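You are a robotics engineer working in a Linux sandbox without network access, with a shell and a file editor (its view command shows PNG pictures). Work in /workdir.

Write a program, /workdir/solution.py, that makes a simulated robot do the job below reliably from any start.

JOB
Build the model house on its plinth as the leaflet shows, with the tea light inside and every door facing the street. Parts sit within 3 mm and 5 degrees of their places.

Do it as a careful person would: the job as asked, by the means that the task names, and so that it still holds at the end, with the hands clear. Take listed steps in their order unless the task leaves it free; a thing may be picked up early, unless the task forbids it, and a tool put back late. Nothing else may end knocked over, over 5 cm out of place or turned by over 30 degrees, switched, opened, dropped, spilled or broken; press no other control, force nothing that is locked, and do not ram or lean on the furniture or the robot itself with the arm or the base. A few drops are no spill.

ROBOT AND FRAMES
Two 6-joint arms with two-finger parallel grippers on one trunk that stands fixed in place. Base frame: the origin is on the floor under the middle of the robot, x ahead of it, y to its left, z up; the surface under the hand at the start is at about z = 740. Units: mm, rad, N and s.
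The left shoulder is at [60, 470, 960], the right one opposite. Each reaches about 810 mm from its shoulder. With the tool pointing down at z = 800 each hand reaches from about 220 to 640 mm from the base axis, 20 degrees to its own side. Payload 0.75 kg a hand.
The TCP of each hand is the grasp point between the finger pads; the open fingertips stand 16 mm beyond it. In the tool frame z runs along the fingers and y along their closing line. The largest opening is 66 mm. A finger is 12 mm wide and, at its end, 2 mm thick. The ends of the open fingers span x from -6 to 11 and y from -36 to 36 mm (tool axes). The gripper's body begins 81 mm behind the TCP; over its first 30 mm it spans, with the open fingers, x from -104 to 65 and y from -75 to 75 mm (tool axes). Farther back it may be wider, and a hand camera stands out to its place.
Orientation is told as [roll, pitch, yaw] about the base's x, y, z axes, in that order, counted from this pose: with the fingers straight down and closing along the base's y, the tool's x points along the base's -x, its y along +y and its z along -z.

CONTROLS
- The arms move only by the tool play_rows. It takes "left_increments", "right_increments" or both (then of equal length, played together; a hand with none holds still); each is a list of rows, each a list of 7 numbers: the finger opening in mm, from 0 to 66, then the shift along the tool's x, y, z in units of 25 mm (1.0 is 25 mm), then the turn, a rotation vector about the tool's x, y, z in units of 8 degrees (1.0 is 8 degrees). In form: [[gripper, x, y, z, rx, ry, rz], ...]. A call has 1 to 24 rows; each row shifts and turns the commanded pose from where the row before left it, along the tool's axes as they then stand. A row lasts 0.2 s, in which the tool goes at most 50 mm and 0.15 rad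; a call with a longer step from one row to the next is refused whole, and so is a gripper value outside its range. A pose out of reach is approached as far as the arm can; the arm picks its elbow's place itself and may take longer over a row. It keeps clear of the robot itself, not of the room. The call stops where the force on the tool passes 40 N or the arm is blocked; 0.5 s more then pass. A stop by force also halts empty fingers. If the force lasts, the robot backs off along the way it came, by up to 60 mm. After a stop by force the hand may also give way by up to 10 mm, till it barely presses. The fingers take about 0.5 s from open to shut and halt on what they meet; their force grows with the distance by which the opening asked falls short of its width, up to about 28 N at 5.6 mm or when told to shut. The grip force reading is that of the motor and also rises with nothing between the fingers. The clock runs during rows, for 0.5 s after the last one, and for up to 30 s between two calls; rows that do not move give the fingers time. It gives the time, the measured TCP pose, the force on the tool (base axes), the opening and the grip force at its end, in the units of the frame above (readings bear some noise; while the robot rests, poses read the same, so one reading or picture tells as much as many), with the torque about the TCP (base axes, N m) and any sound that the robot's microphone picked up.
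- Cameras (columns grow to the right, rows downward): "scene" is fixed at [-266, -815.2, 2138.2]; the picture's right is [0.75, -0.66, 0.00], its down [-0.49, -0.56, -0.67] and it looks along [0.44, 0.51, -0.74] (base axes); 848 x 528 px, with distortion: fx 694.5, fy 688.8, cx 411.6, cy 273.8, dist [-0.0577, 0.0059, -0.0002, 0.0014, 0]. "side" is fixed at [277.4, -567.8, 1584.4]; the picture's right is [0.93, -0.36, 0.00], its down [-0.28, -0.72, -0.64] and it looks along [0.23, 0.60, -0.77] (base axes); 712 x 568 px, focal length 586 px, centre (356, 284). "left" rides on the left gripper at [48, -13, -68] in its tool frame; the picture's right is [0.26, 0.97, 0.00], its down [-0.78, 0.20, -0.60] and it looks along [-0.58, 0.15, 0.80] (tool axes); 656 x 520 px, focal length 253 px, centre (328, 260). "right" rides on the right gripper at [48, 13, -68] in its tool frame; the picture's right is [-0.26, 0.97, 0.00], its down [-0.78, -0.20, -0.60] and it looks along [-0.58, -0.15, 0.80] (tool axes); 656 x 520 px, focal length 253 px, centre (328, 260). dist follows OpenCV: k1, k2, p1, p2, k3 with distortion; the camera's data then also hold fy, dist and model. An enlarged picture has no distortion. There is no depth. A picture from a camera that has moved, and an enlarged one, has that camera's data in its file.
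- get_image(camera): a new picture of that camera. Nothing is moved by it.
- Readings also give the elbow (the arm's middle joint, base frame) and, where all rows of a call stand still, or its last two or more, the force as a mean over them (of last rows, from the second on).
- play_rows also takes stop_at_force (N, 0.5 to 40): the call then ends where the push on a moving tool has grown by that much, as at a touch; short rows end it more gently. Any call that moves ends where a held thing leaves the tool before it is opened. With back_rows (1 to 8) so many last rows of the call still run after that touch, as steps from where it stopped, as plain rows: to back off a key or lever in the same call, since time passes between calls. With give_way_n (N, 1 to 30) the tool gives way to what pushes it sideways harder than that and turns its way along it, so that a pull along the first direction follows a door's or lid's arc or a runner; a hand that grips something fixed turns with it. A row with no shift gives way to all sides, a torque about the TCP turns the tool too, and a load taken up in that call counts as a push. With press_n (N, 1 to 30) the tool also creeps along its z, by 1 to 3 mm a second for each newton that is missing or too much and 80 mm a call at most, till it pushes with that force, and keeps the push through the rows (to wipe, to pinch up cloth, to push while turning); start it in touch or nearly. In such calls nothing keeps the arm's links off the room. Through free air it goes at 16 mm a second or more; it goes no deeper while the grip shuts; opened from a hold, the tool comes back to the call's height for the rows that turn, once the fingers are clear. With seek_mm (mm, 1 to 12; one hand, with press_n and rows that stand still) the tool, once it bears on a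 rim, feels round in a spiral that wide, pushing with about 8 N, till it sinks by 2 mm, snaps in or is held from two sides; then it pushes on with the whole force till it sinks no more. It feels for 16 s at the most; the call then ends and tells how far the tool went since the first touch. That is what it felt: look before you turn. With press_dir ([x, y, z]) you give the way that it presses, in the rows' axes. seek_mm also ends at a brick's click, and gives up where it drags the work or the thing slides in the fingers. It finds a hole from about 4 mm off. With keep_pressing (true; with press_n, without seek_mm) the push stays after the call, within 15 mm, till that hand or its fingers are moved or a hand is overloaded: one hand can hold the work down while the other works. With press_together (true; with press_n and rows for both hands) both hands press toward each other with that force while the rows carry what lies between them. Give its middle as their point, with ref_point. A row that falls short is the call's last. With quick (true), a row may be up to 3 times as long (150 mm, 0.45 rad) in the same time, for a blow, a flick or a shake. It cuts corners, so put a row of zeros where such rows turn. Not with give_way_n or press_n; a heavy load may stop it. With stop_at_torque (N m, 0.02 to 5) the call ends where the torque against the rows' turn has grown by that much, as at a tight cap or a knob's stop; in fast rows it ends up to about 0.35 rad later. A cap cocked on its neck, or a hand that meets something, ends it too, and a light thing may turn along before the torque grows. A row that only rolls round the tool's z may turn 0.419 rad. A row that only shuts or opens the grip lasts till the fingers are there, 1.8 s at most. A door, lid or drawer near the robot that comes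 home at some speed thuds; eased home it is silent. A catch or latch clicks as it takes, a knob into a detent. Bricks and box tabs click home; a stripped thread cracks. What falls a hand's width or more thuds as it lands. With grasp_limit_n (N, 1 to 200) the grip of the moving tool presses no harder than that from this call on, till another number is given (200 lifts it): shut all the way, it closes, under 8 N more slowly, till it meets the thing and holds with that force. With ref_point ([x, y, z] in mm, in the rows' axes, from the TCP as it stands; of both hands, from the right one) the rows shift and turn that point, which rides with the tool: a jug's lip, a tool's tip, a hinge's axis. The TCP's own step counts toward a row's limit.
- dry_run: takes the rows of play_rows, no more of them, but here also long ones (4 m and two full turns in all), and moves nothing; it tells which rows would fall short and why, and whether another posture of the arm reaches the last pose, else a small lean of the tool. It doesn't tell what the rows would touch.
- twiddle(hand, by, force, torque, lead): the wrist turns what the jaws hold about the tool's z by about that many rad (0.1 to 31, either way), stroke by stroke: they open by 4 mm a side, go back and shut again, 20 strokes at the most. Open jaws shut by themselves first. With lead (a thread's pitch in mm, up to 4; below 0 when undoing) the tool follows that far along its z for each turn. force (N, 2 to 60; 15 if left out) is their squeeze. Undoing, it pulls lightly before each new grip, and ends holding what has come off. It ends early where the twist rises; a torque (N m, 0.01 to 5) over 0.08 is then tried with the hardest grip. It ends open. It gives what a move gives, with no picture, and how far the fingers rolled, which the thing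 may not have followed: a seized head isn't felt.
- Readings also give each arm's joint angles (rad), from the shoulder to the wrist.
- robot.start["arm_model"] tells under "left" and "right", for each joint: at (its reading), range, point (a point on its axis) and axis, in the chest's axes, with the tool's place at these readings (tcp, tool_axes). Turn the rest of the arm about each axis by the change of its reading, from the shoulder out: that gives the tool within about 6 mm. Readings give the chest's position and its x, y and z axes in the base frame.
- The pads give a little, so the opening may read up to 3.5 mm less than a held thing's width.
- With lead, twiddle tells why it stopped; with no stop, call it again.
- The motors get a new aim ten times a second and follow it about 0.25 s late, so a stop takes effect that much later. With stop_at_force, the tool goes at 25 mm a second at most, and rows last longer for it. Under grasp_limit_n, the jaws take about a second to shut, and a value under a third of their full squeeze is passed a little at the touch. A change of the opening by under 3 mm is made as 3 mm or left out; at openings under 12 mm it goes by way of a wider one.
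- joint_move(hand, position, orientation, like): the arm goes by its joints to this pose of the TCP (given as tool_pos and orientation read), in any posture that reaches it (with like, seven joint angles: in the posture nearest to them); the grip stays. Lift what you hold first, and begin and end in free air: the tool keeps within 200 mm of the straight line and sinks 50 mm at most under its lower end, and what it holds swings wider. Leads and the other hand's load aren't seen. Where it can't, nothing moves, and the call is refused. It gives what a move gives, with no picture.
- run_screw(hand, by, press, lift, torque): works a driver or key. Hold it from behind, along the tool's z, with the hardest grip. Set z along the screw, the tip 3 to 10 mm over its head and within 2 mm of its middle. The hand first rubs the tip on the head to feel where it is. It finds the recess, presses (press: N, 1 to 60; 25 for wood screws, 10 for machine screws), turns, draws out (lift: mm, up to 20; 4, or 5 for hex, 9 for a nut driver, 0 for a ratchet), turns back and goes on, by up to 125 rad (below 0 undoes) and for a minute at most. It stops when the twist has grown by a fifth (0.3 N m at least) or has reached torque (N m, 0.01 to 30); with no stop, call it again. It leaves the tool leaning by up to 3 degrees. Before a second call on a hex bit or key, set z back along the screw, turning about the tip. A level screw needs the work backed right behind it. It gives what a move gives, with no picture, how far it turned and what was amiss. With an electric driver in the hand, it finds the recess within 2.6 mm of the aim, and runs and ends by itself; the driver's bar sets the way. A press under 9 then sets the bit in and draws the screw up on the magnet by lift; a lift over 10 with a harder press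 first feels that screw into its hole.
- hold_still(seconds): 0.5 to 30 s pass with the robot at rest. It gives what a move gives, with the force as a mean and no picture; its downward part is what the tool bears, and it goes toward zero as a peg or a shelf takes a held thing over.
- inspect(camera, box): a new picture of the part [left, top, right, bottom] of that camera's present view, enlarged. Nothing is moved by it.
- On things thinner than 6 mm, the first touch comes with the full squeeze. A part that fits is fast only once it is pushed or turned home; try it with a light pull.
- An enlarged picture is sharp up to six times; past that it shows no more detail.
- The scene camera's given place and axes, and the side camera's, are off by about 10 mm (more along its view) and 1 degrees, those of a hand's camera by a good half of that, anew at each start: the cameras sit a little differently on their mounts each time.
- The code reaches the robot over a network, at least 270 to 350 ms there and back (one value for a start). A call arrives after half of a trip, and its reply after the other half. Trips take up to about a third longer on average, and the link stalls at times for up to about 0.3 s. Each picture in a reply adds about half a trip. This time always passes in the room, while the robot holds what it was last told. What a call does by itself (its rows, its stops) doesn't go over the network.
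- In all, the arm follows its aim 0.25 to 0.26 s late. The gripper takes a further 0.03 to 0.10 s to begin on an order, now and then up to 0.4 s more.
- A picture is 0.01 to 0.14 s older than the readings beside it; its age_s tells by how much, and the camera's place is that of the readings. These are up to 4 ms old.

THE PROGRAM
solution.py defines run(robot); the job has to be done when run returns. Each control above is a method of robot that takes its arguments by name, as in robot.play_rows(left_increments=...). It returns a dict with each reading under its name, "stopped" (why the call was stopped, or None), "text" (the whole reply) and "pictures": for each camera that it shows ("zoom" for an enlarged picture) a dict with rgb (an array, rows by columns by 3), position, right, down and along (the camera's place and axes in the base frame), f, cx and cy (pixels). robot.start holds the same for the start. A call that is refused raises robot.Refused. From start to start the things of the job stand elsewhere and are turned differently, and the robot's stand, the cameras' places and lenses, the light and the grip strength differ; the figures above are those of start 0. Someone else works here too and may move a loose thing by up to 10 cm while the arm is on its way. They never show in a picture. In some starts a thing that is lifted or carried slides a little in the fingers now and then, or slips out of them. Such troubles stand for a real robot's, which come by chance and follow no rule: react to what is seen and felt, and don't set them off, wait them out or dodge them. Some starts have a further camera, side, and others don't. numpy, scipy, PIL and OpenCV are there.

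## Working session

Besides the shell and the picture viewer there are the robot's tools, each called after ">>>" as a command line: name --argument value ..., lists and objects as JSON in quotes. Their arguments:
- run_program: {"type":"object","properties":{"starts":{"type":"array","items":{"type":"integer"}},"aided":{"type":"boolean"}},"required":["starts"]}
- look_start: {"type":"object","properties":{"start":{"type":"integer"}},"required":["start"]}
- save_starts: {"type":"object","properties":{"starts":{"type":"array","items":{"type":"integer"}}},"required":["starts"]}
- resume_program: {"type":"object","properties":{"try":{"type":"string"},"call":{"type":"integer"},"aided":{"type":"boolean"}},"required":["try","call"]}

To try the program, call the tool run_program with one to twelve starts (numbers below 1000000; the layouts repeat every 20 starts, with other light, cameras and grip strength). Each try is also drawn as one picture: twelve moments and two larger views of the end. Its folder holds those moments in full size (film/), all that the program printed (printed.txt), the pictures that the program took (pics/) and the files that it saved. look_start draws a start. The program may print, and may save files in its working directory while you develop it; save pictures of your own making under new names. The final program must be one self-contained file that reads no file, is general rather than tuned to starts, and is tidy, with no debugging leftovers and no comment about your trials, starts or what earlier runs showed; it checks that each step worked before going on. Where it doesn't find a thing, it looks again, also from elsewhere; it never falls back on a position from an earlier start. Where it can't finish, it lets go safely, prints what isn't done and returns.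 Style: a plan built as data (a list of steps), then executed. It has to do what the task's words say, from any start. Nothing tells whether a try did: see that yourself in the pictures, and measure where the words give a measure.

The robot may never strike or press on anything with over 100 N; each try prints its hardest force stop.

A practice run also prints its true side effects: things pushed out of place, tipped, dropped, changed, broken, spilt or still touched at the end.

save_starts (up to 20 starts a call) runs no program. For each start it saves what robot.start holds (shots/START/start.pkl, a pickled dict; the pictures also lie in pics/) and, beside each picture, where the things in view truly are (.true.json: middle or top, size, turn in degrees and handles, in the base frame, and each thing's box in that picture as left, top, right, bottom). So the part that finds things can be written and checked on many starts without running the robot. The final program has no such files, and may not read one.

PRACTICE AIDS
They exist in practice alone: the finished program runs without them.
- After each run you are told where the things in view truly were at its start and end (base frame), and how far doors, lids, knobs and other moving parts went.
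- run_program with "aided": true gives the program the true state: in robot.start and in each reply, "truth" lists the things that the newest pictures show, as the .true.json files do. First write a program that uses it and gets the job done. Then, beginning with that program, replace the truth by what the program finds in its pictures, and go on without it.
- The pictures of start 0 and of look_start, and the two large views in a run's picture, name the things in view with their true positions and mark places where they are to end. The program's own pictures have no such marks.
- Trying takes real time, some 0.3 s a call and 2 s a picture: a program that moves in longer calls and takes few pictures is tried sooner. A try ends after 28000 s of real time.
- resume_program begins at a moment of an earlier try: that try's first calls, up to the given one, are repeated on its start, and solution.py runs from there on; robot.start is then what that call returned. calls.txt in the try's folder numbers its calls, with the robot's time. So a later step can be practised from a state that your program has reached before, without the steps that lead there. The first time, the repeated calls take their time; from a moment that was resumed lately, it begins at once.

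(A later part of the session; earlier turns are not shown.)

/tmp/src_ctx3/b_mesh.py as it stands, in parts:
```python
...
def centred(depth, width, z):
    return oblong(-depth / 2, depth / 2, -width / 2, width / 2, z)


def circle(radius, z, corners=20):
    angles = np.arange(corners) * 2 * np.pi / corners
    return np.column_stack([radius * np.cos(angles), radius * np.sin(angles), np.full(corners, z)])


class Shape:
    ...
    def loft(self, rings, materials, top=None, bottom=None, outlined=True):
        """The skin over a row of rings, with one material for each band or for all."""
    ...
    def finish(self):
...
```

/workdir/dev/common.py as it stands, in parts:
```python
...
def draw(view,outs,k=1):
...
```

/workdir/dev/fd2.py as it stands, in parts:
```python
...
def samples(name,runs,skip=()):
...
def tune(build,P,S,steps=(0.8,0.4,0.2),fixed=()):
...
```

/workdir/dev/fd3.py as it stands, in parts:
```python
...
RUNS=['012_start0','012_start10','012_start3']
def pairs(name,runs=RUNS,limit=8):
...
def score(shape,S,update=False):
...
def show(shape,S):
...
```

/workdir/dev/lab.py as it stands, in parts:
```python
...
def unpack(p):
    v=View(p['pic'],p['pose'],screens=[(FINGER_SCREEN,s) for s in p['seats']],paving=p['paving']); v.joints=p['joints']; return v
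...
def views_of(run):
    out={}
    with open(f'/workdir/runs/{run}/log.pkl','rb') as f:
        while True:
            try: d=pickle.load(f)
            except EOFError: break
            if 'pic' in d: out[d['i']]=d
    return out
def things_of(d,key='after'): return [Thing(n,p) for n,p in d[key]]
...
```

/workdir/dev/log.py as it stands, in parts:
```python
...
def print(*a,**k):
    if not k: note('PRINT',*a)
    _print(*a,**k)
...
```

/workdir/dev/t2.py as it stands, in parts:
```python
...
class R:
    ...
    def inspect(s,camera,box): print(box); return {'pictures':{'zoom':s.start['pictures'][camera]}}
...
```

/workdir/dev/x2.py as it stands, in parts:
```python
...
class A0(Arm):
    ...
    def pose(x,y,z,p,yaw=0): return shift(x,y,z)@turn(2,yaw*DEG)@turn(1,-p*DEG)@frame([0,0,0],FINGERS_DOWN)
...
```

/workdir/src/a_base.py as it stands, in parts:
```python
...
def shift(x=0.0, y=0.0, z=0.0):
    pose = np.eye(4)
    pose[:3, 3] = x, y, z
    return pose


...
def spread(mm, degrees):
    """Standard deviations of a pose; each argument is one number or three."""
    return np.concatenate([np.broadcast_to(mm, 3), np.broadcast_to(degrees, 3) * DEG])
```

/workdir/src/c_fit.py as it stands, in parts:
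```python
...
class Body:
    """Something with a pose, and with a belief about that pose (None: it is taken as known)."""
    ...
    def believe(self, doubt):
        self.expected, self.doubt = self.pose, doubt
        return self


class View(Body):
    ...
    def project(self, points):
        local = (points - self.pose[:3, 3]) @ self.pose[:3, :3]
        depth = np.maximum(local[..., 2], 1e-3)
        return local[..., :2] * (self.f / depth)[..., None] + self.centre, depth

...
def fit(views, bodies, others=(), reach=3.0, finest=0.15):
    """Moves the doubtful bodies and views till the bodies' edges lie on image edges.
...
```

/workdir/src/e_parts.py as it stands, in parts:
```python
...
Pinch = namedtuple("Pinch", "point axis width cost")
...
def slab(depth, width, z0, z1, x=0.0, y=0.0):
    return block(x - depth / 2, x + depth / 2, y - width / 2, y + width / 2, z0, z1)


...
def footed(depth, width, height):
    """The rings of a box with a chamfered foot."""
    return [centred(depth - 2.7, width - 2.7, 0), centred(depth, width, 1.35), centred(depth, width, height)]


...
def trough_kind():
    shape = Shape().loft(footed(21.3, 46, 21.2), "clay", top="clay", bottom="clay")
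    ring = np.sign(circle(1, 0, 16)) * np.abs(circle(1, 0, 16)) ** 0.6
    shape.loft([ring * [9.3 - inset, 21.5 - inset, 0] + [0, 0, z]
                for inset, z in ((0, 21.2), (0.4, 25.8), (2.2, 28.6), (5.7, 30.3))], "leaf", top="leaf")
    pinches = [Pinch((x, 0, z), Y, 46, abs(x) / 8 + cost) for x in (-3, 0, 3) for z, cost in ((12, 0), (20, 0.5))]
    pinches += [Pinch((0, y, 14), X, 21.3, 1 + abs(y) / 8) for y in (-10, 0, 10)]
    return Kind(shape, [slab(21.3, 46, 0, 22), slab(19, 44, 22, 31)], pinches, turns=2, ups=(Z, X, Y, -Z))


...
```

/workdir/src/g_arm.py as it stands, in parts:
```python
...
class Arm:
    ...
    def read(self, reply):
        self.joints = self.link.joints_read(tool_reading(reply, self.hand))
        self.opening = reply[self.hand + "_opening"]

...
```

View /tmp/m.png

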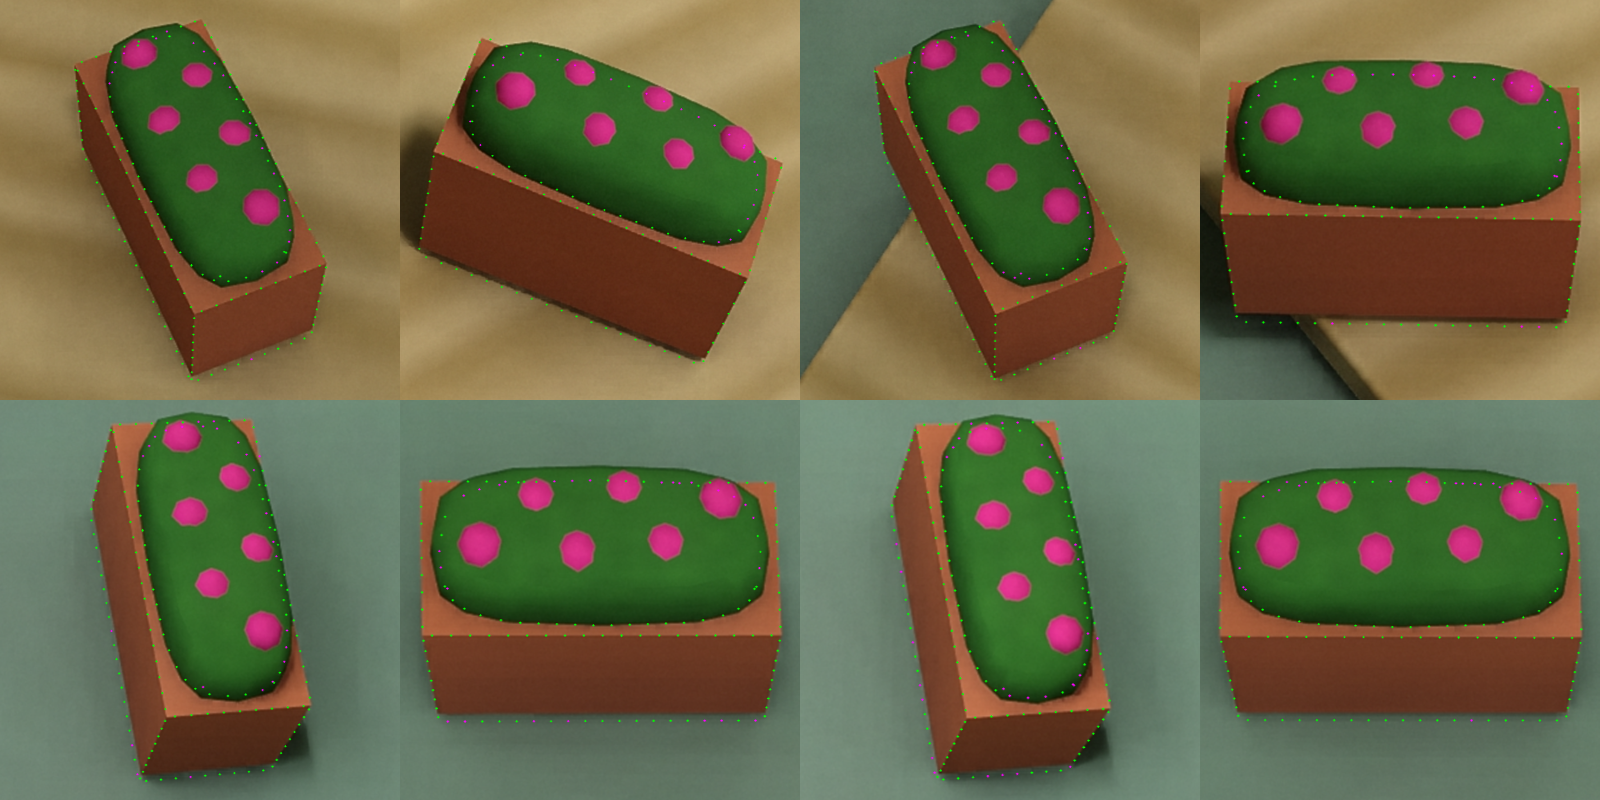

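```bash
cd /workdir && cat > dev/fd4.py <<'E'
from fd3 import *
def trough(D=21.3,W=46,H=24.4,c=3,ci=1.5,a=9.3,b=21.3,e=0.6,z1=28.5,s1=0.2,z2=32,s2=2.2,z3=34,s3=5.7):
    sh=Shape().loft([centred(D-2*ci,W-2*ci,0),centred(D,W,c),centred(D,W,H)],'clay',top='clay',bottom='clay'); ring=np.sign(circle(1,0,16))*np.abs(circle(1,0,16))**e
    return sh.loft([ring*[a-s,b-s,0]+[0,0,z] for s,z in ((0,H),(s1,z1),(s2,z2),(s3,z3))],'leaf',top='leaf')
if __name__=='__main__':
    S=pairs('trough',limit=10); f=trough
    P=fd2.tune(f,{k:p.default for k,p in inspect.signature(f).parameters.items()},S,(0.6,0.25),fixed=('ci',)); im=show(f(**P).finish(),S[1:5:2])
    V=views_of('012_start0'); ims=[]
    for i in (77,86,87,95):
        v=unpack(V[i]); v.pose=V[i]['pose_after']; t=[t for t in things_of(V[i]) if t.name=='trough'][-1]
        b=Body(f(**P).finish(),t.pose@shift(z=-3),spread(2,2)); o=fit([v],[b],[],2,0.2); ims.append(cv2.resize(draw(v,o,2),(800,634),interpolation=cv2.INTER_AREA)[...,::-1])
    cv2.imwrite('/tmp/m.png',np.vstack([im,np.hstack(ims[:2]),np.hstack(ims[2:])[:500]]))
E
time python3 dev/fd4.py
```

```text
10 views [0.83 0.82 0.83 0.82 0.83 0.83 0.81 0.82 0.83 0.82]
0.845 {'D': 21.3, 'W': 46, 'H': 23.8, 'c': 3.6, 'ci': 1.5, 'a': 9.3, 'b': 21.3, 'e': 0.6, 'z1': 29.1, 's1': 0.2, 'z2': 32, 's2': 2.2, 'z3': 34, 's3': 5.7}
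0.852 {'D': 21.3, 'W': 46, 'H': 24.05, 'c': 3.6, 'ci': 1.5, 'a': 9.3, 'b': 21.55, 'e': 0.6, 'z1': 29.1, 's1': 0.2, 'z2': 31.75, 's2': 2.2, 'z3': 34, 's3': 5.7}
real	0m17.740s
user	0m17.215s
sys	0m0.566s
```

View /tmp/m.png

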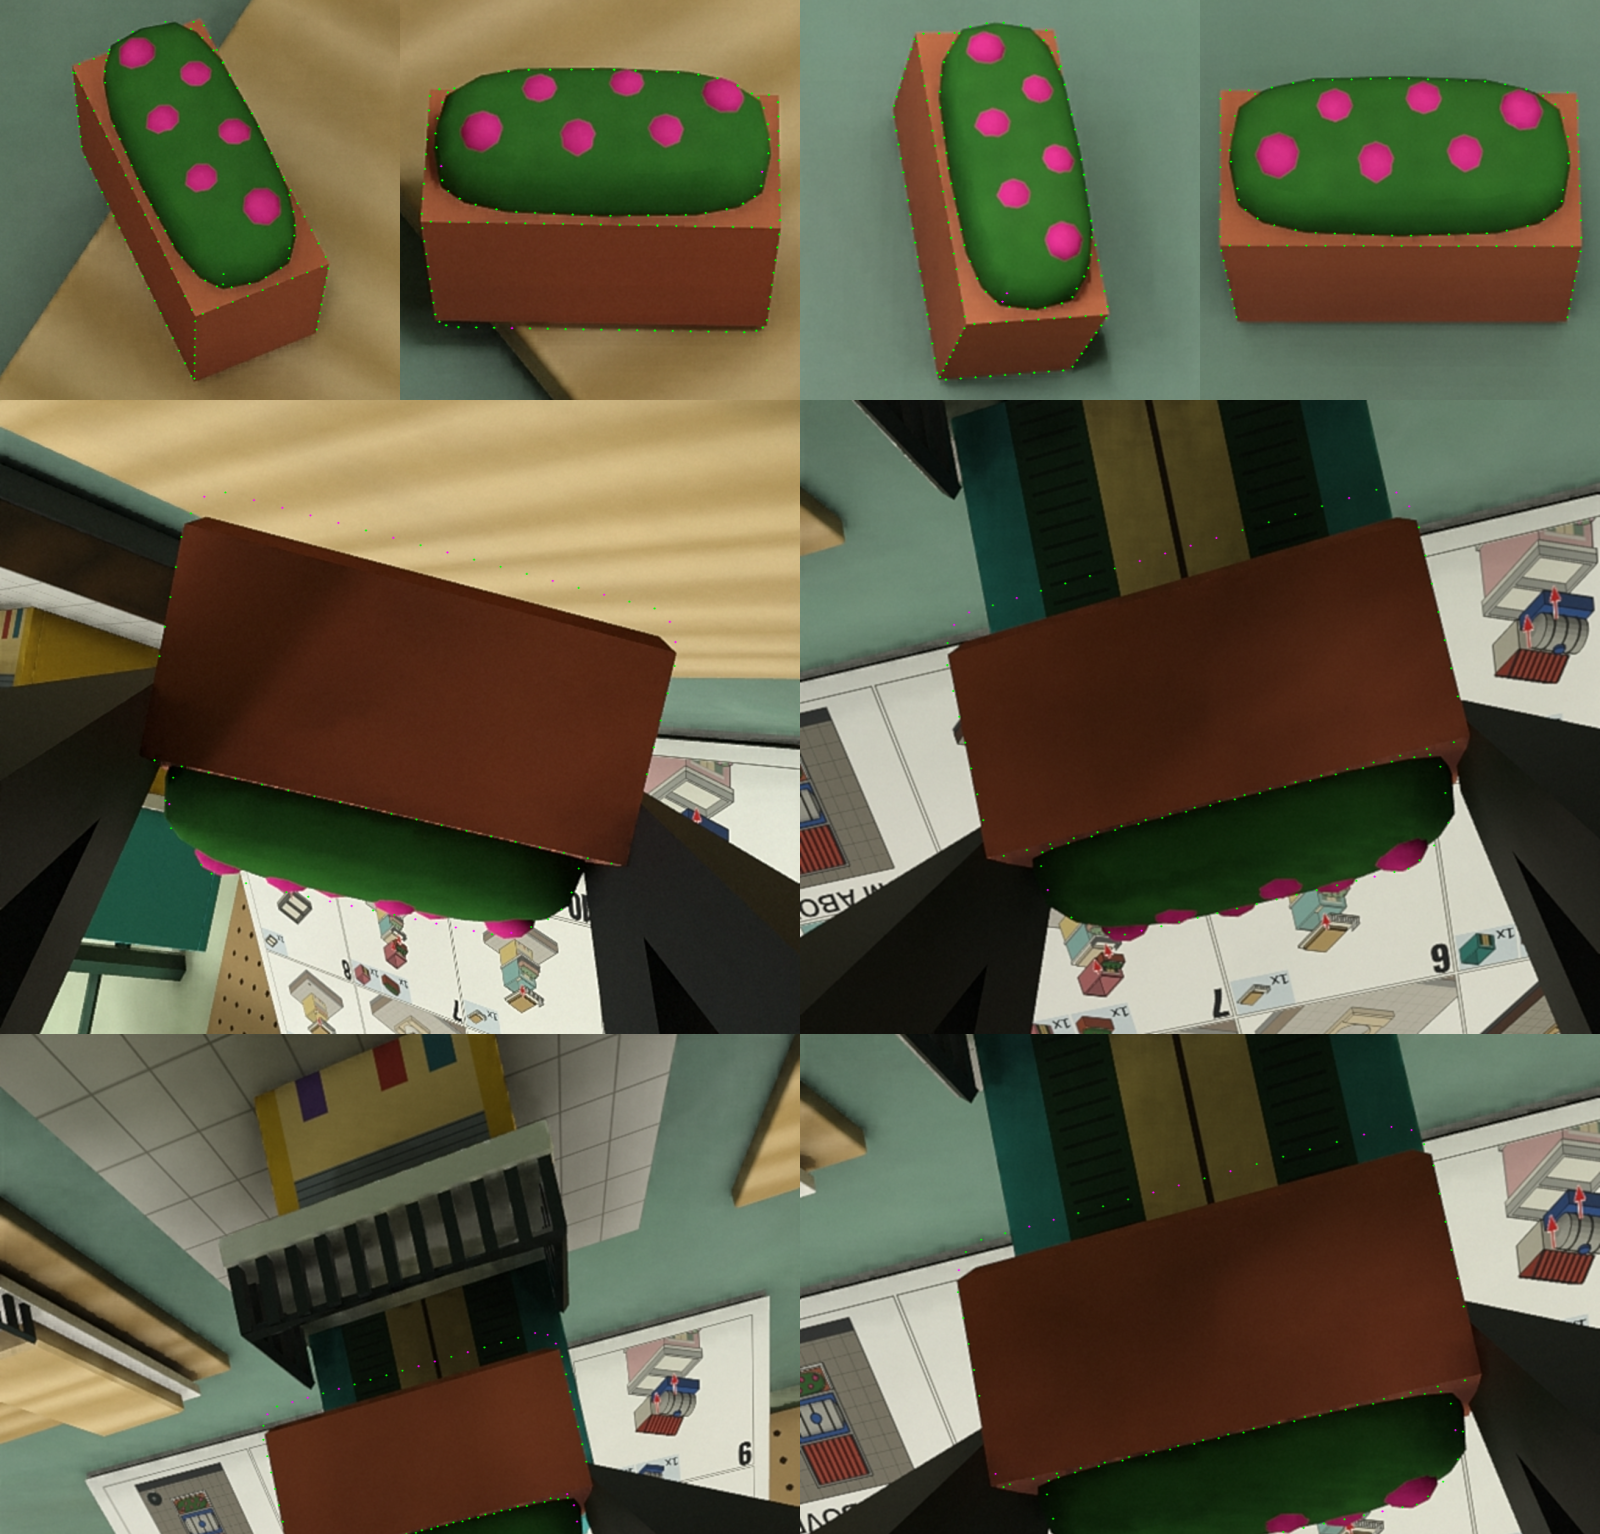

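```bash
cd /workdir && grep -h -B3 "fingers 0 ->" runs/012_start*/notes.txt | grep -E "view|fingers 0" | awk '{ if ($3=="fingers") print last, $6; else last=$4 }' | sort | uniq -c
cat > dev/fd4.py <<'E'
from fd3 import *
import fd3
def trough(D=21.4,W=46.4,H=22.5,c=1.6,ci=1.5,a=9.3,b=21.5,e=0.6,z1=27.3,s1=0.2,z2=30,s2=2.2,z3=31.5,s3=5.7):
    sh=Shape().loft([centred(D-2*ci,W-2*ci,0),centred(D,W,c),centred(D,W,H)],'clay',top='clay',bottom='clay'); ring=np.sign(circle(1,0,16))*np.abs(circle(1,0,16))**e
    return sh.loft([ring*[a-s,b-s,0]+[0,0,z] for s,z in ((0,H),(s1,z1),(s2,z2),(s3,z3))],'leaf',top='leaf')
def both(shape,S,update=False):
    out=[]
    for s in S:
        if len(s)==5: out.append(fd3.score(shape,[s],update)[0])
        else:
            b=Body(shape,s[2],spread(3,4)); o=fit([s[1]],[b],s[3],1.2 if update else 0.6,0.2); out.append(np.concatenate([x.support for x in o]).mean() if o else 0)
            if update: s[2]=b.pose
    return np.array(out)
fd2.score=both
if __name__=='__main__':
    H=[list(s) for s in fd2.samples('trough',RUNS) if s[1].project(s[2][:3,3])[1]<130]; H=H[::len(H)//10]
    S=pairs('trough',limit=10)+H; f=trough
    P=fd2.tune(f,{k:p.default for k,p in inspect.signature(f).parameters.items()},S,(0.5,0.2),fixed=('ci',)); im=show(f(**P).finish(),S[1:5:2])
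    for s in S[:10]:
        for v in s[1]: v.pose=v.expected; v.believe(spread(.6,.1))
        b=Body(f(**P).finish(),s[2],spread(3,5)); fit(s[1],[b],s[3],2,0.25); print(round(b.pose[2,3]-s[2][2,3],1),end=' ')
    cv2.imwrite('/tmp/m.png',np.vstack([im,fd2.show(f(**P).finish(),H,4)]))
E
time python3 dev/fd4.py
```

```text
      2 floor 48.9
      5 floor 52.8
      2 floor 53.0
      1 hut 45.9
      1 hut 46.2
      1 hut 46.5
      1 pink 35.9
      6 pink 48.8
      1 pink 53.0
      1 roof 53.1
      1 shop 2.4
      2 shop 44.9
      5 shop 48.8
      1 shop 48.9
      1 shop 53.0
      1 tea 27.3
      1 tea 27.9
      1 tea 28.0
      1 teal 45.3
      6 teal 48.8
      2 teal 48.9
      1 trough 45.0
     20 trough 45.2
      7 trough 45.3
      2 trough 52.8
      1 trough 53.0
21 views [0.85 0.84 0.84 0.84 0.84 0.84 0.83 0.84 0.84 0.84 0.83 0.81 0.8  0.81 0.81 0.74 0.84 0.79 0.8  0.83 0.81]
0.826 {'D': 21.4, 'W': 46.4, 'H': 22.0, 'c': 1.6, 'ci': 1.5, 'a': 9.3, 'b': 21.5, 'e': 0.6, 'z1': 27.3, 's1': 0.2, 'z2': 30, 's2': 2.2, 'z3': 31.5, 's3': 5.7}
0.832 {'D': 21.4, 'W': 46.4, 'H': 22.0, 'c': 1.4, 'ci': 1.5, 'a': 9.3, 'b': 21.7, 'e': 0.6, 'z1': 27.3, 's1': 0.2, 'z2': 29.8, 's2': 2.2, 'z3': 31.5, 's3': 5.7}
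0.4 0.8 0.4 0.2 0.2 0.7 1.2 -0.2 0.5 0.3 
real	0m24.109s
user	0m23.091s
sys	0m0.898s
```

View /tmp/m.png

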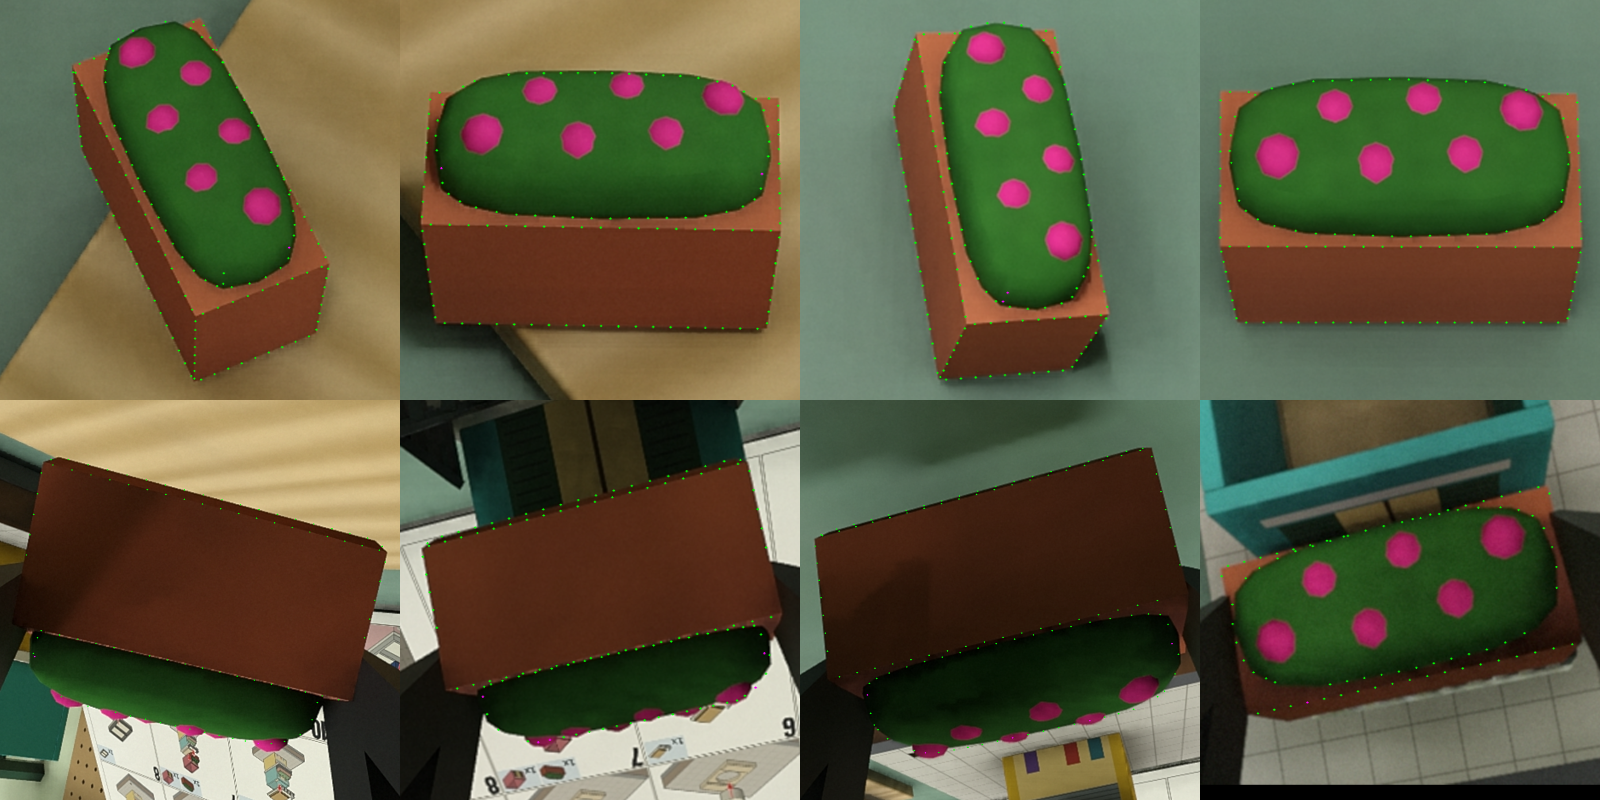

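```bash
cd /workdir && python3 - <<'E'
s=open('src/e_parts.py').read()
s=s.replace("footed(21.3, 46, 21.2)","footed(21.4, 46.4, 22)").replace("[9.3 - inset, 21.5 - inset, 0]","[9.3 - inset, 21.7 - inset, 0]")
s=s.replace("((0, 21.2), (0.4, 25.8), (2.2, 28.6), (5.7, 30.3))","((0, 22), (0.2, 27.3), (2.2, 29.8), (5.7, 31.5))")
s=s.replace("Pinch((x, 0, z), Y, 46, abs(x) / 8 + cost) for x in (-3, 0, 3)","Pinch((x, 0, z), Y, 46.4, abs(x) / 8 + cost) for x in (-3, 0, 3)")
s=s.replace("Pinch((0, y, 14), X, 21.3,","Pinch((0, y, 14), X, 21.4,").replace("[slab(21.3, 46, 0, 22), slab(19, 44, 22, 31)]","[slab(21.4, 46.4, 0, 22), slab(19, 44, 22, 31)]")
open('src/e_parts.py','w').write(s)
E
cut -c1-190 runs/012_start10/notes.txt | sed -n 17,183p | grep -v "   slide"
```

```text
[47 180s]  view18 tea light 0.80/0.83 moved [-0.2  0.4  0.3] [ 0.8 -0.1  0. ]
[47 180s] PLAN tea light : tea light [496.9 105.9 766.1] y-3 t0 left w30 at [-0.   0.  13.5] 40^ 40^ skew 0 cost 20 FINAL
[50 187s]  LOSE lamp [ 623.2 -346.5  811.7] y-0 t0 view20
[58 212s]   found lamp [ 623.2 -346.5  811.6] y5 t0 0.75/0.75
[58 212s] PLAN tea light : tea light [496.9 105.9 766.1] y-3 t0 left w30 at [-0.   0.  13.5] 40^ 40^ skew 0 cost 20 FINAL
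[63 227s]  view26 tea light 0.95/0.82 moved [-0.   0.1 -0.2] [0.1 0.1 0. ]
[67 236s]   fingers 0 -> 27.9
[69 238s]  view27 tea light 0.92/0.81 moved [ 0.2 -0.   0.2] [ 0.5 -0.2  0. ]
[72 244s]  view28 tea light 0.93/0.78 moved [-0.7 -0.9 -0.1] [ 1.5 -0.4  0. ]
[72 244s]   support [0. 0. 0.] [0. 0. 0.] reckoned [0.  0.1 0.1] [-0.  -0.1 -0. ]
[78 254s]   pressed [ 0.7 -1.7  3.7]
[82 259s]  view29 tea light 0.94/0.78 moved [ 0.2 -0.8 -0.3] [ 0.  -0.6 -0. ]
[82 259s]   support [0. 0. 0.] [0. 0. 0.] reckoned [ 0.4 -0.1  0. ] [-0.  -0.1  0. ]
[86 266s]   pressed [ 0.   1.7 -0.8]
[89 271s]   fingers 54.0 -> 53.7
[95 290s]  view31 tea light 0.92/0.83 moved [-1.1 -0.1  0.9] [-0.2  0.   0. ]
[95 290s]  IN PLACE tea light [-0.4  0.5  0.1] [-0.  0.  0.]
[99 297s]  view33 shop storey 0.87/0.85 moved [-0.4 -0.6  0.3] [-0.3  0.1 -0.1]
[99 297s] PLAN shop : shop storey [594.8 145.5 771. ] y67 t0 left w3.5 at [38.2 -0.  39. ] 20v 20v skew 0 cost 32 [348. 103. 740.]
[102 307s]  LOSE lamp [ 623.2 -346.5  811.6] y5 t0 view35
[110 330s]   found lamp [ 623.4 -346.5  811.4] y4 t0 0.82/0.74
[110 330s] PLAN shop : shop storey [594.8 145.5 771. ] y67 t0 left w3.5 at [38.2 -0.  39. ] 20v 20v skew 0 cost 32 [348. 103. 740.]
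[114 343s]  LOSE teal storey [591.6 242.9 771. ] y10 t0 view40
[114 343s]  LOSE lamp [ 623.4 -346.5  811.4] y4 t0 view40
[121 364s]   found teal storey [533.7 270.8 771.4] y10 t0 0.81/0.82
[121 364s]   MISSING ['lamp']
[129 391s]   found lamp [ 623.2 -346.6  811.9] y-168 t0 0.80/0.75
[129 391s] PLAN shop : shop storey [594.8 145.5 771. ] y67 t0 left w3.5 at [38.2 -0.  39. ] 20v 20v skew 0 cost 32 [348. 103. 740.]
[133 404s]  LOSE lamp [ 623.2 -346.6  811.9] y-168 t0 view48
[141 427s]   found lamp [ 623.4 -346.5  811.4] y5 t0 0.81/0.75
[141 427s] PLAN shop : shop storey [594.8 145.5 771. ] y67 t0 left w3.5 at [38.2 -0.  39. ] 20v 20v skew 0 cost 32 [348. 103. 740.]
[145 441s]  LOSE lamp [ 623.4 -346.5  811.4] y5 t0 view53
[153 464s]   found lamp [ 623.5 -346.6  811.4] y-153 t0 0.79/0.74
[153 464s] PLAN shop : shop storey [594.8 145.5 771. ] y67 t0 left w3.5 at [38.2 -0.  39. ] 20v 20v skew 0 cost 32 [348. 103. 740.]
[157 477s]  LOSE lamp [ 623.5 -346.6  811.4] y-153 t0 view58
[165 500s]   found lamp [ 623.4 -346.5  811.5] y72 t0 0.78/0.74
[165 500s] PLAN shop : shop storey [594.8 145.5 771. ] y67 t0 left w3.5 at [38.2 -0.  39. ] 20v 20v skew 0 cost 32 [348. 103. 740.]
[169 513s]  LOSE lamp [ 623.4 -346.5  811.5] y72 t0 view63
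[177 536s]   found lamp [ 623.3 -346.6  811.7] y-179 t0 0.79/0.73
[177 536s] PLAN shop : shop storey [594.8 145.5 771. ] y67 t0 left w3.5 at [38.2 -0.  39. ] 20v 20v skew 0 cost 32 [348. 103. 740.]
[181 549s]  LOSE lamp [ 623.3 -346.6  811.7] y-179 t0 view68
[189 572s]   found lamp [ 623.3 -346.6  811.4] y-177 t0 0.75/0.75
[189 572s] PLAN shop : shop storey [594.8 145.5 771. ] y67 t0 left w3.5 at [38.2 -0.  39. ] 20v 20v skew 0 cost 32 [348. 103. 740.]
[193 585s]  LOSE lamp [ 623.3 -346.6  811.4] y-177 t0 view73
[201 608s]   found lamp [ 623.3 -346.6  811.7] y7 t0 0.78/0.74
[201 608s] PLAN shop : shop storey [594.8 145.5 771. ] y67 t0 left w3.5 at [38.2 -0.  39. ] 20v 20v skew 0 cost 32 [348. 103. 740.]
[205 621s]  LOSE lamp [ 623.3 -346.6  811.7] y7 t0 view78
[213 644s]   found lamp [ 623.5 -346.6  811.4] y-14 t0 0.83/0.73
[213 644s] PLAN shop : shop storey [594.8 145.5 771. ] y67 t0 left w3.5 at [38.2 -0.  39. ] 20v 20v skew 0 cost 32 [348. 103. 740.]
[218 657s]  view84 shop storey 0.97/0.85 moved [ 0.   0.1 -0.1] [ 0.2 -0.1  0.1]
[222 666s]   fingers 0 -> 2.4
[224 668s]  view85 shop storey 0.97/0.71 moved [-0.  -1.3 -1.1] [ 1.2 -0.6  1.9]
[227 673s]  view86 shop storey 0.99/0.72 moved [ 0.1 -0.1 -0.4] [-0.2 -0.1 -0.3]
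[232 682s]   pressed [0.5 0.  0.7]
[234 684s]   fingers 27.5 -> 27.3
[235 687s] PLAN shop : shop storey [348.5 104.  762.9] y100 t0 right w50 at [-24.   0.  30.] 50^ 50^ skew 0 cost 16 FINAL
[240 696s]  view89 shop storey 0.59/0.84 moved [-3.1  3.1 -0.5] [ 0.5  0.1 -1.4]
[244 705s]   fingers 0 -> 48.9
[246 707s]  view90 shop storey 0.56/0.83 moved [ 1.2 -0.7  1.1] [-0.1 -0.1 -0.3]
[250 725s]  view91 shop storey 0.70/0.80 moved [-1.   1.  -0.9] [-0.   0.1 -0. ]
[250 725s]   support [0. 0. 0.] [0. 0. 0.] reckoned [ 0.2 -0.2 -0.4] [-0.1  0.  -0. ]
[256 735s]   pressed [ 0.4 -0.9  0.9]
[261 742s]   fingers 66.0 -> 65.7
[268 772s]  view93 shop storey 0.74/0.83 moved [-0.8  1.2 -2. ] [-0.4  0.5  0.3]
[268 772s]  IN PLACE shop [ 0.8  0.4 -0.8] [ 0.1 -0.1 -0.4]
[274 803s]  view95 floor 0.76/0.74 moved [ 1.1  0.6 -1.9] [-0.1 -0.3 -0.2]
[280 832s]  view97 floor 0.78/0.80 moved [ 1.5 -0.2 -2.2] [-0.2  0.1  0.3]
[280 832s] PLAN lower floor : floor [ 602.1 -261.7  758.9] y0 t0 right w54 at [-30.   0.  10.] 40^ 40^ skew 0 cost 23 FINAL
[284 840s]  view100 floor 0.84/0.75 moved [-0.2 -0.1 -0.1] [ 0.  -0.  -0.1]
[288 849s]   fingers 0 -> 52.8
[290 851s]  view101 floor 0.66/0.74 moved [ 0.3 -0.2  0.3] [ 0.  -0.4 -0.3]
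[293 856s]  view102 floor 0.62/0.75 moved [-0.8  1.2 -0.7] [-0.3  0.1 -0. ]
[293 856s]   support [0. 0. 0.] [0. 0. 0.] reckoned [ 0.2 -0.  -0.6] [-0. -0. -0.]
[298 864s]   pressed [0.7 0.4 1.8]
[300 867s]   fingers 61 -> 60.9
[307 890s]  view104 floor 0.77/0.77 moved [-0.6 -0.6 -2.1] [-0.2  0.2 -0.8]
[307 890s]  IN PLACE lower floor [ 0.8  0.  -0.7] [ 0.  -0.1 -0.4]
[313 917s]  view106 teal storey 0.89/0.86 moved [ 0.4 -0.3 -0.5] [-0.3  0.1  0. ]
[313 917s] PLAN teal storey : teal storey [534.1 270.6 771. ] y10 t0 left w50 at [ 0.  0. 30.] 0^ 0v skew 0 cost 24 [348. 103. 740.]
[317 927s]  view109 teal storey 0.61/0.82 moved [-0.6 -0.1  0.3] [-0.1  0.3  0. ]
[321 936s]   fingers 0 -> 48.9
[323 938s]  view110 teal storey 0.80/0.84 moved [-0.1 -0.3 -0. ] [ 0.   0.2 -0. ]
[326 945s]  view111 teal storey 0.96/0.84 moved [ 0.  -0.7 -0.5] [ 0.1  0.  -0. ]
[329 950s]   pressed [0.1 1.1 0.8]
[331 953s]   fingers 66.0 -> 65.7
[332 955s] PLAN teal storey : teal storey [347.7 104.2 763.4] y100 t0 right w50 at [-24.   0.  30.] 50^ 50^ skew 0 cost 16 FINAL
[337 964s]  view114 teal storey 0.95/0.84 moved [-0.3  0.  -1.3] [0.1 0.2 0. ]
[343 977s]   fingers 0 -> 48.9
[345 978s]  view115 teal storey 0.94/0.83 moved [-0.4 -0.   0.5] [ 0.   0.1 -0.1]
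[349 996s]  view116 teal storey 0.94/0.82 moved [-0.4  1.3 -0.7] [ 0. -0.  0.]
[349 996s]   support [0. 0. 0.] [0. 0. 0.] reckoned [ 1.  -0.3 -1.2] [ 0.  -0.1 -0.6]
[353 1002s]   pressed [1.2 1.2 9. ]
[357 1007s]  view117 teal storey 0.94/0.83 moved [-0.7  0.2 -1. ] [-0.1 -0.1  0. ]
[357 1007s]   support [0. 0. 0.] [0. 0. 0.] reckoned [ 0.3 -0.5  0.1] [0.1 0.2 0.6]
[361 1015s]   pressed [0.7 1.4 7.9]
[365 1020s]  view118 teal storey 0.94/0.83 moved [-0.8  1.2 -0.8] [ 0.1 -0.1  0. ]
[365 1020s]   support [0. 0. 0.] [0. 0. 0.] reckoned [ 1.  -0.4 -1. ] [-0.   0.2  0.3]
[374 1035s]   pressed [0.2 0.7 1. ]
[378 1041s]   fingers 66.0 -> 65.7
[385 1065s]  view120 teal storey 0.87/0.82 moved [ 0.2  1.2 -2.8] [ 0.1  0.3 -0. ]
[385 1065s]  IN PLACE teal storey [ 1.2  1.3 -1. ] [0.1 0.  0. ]
```

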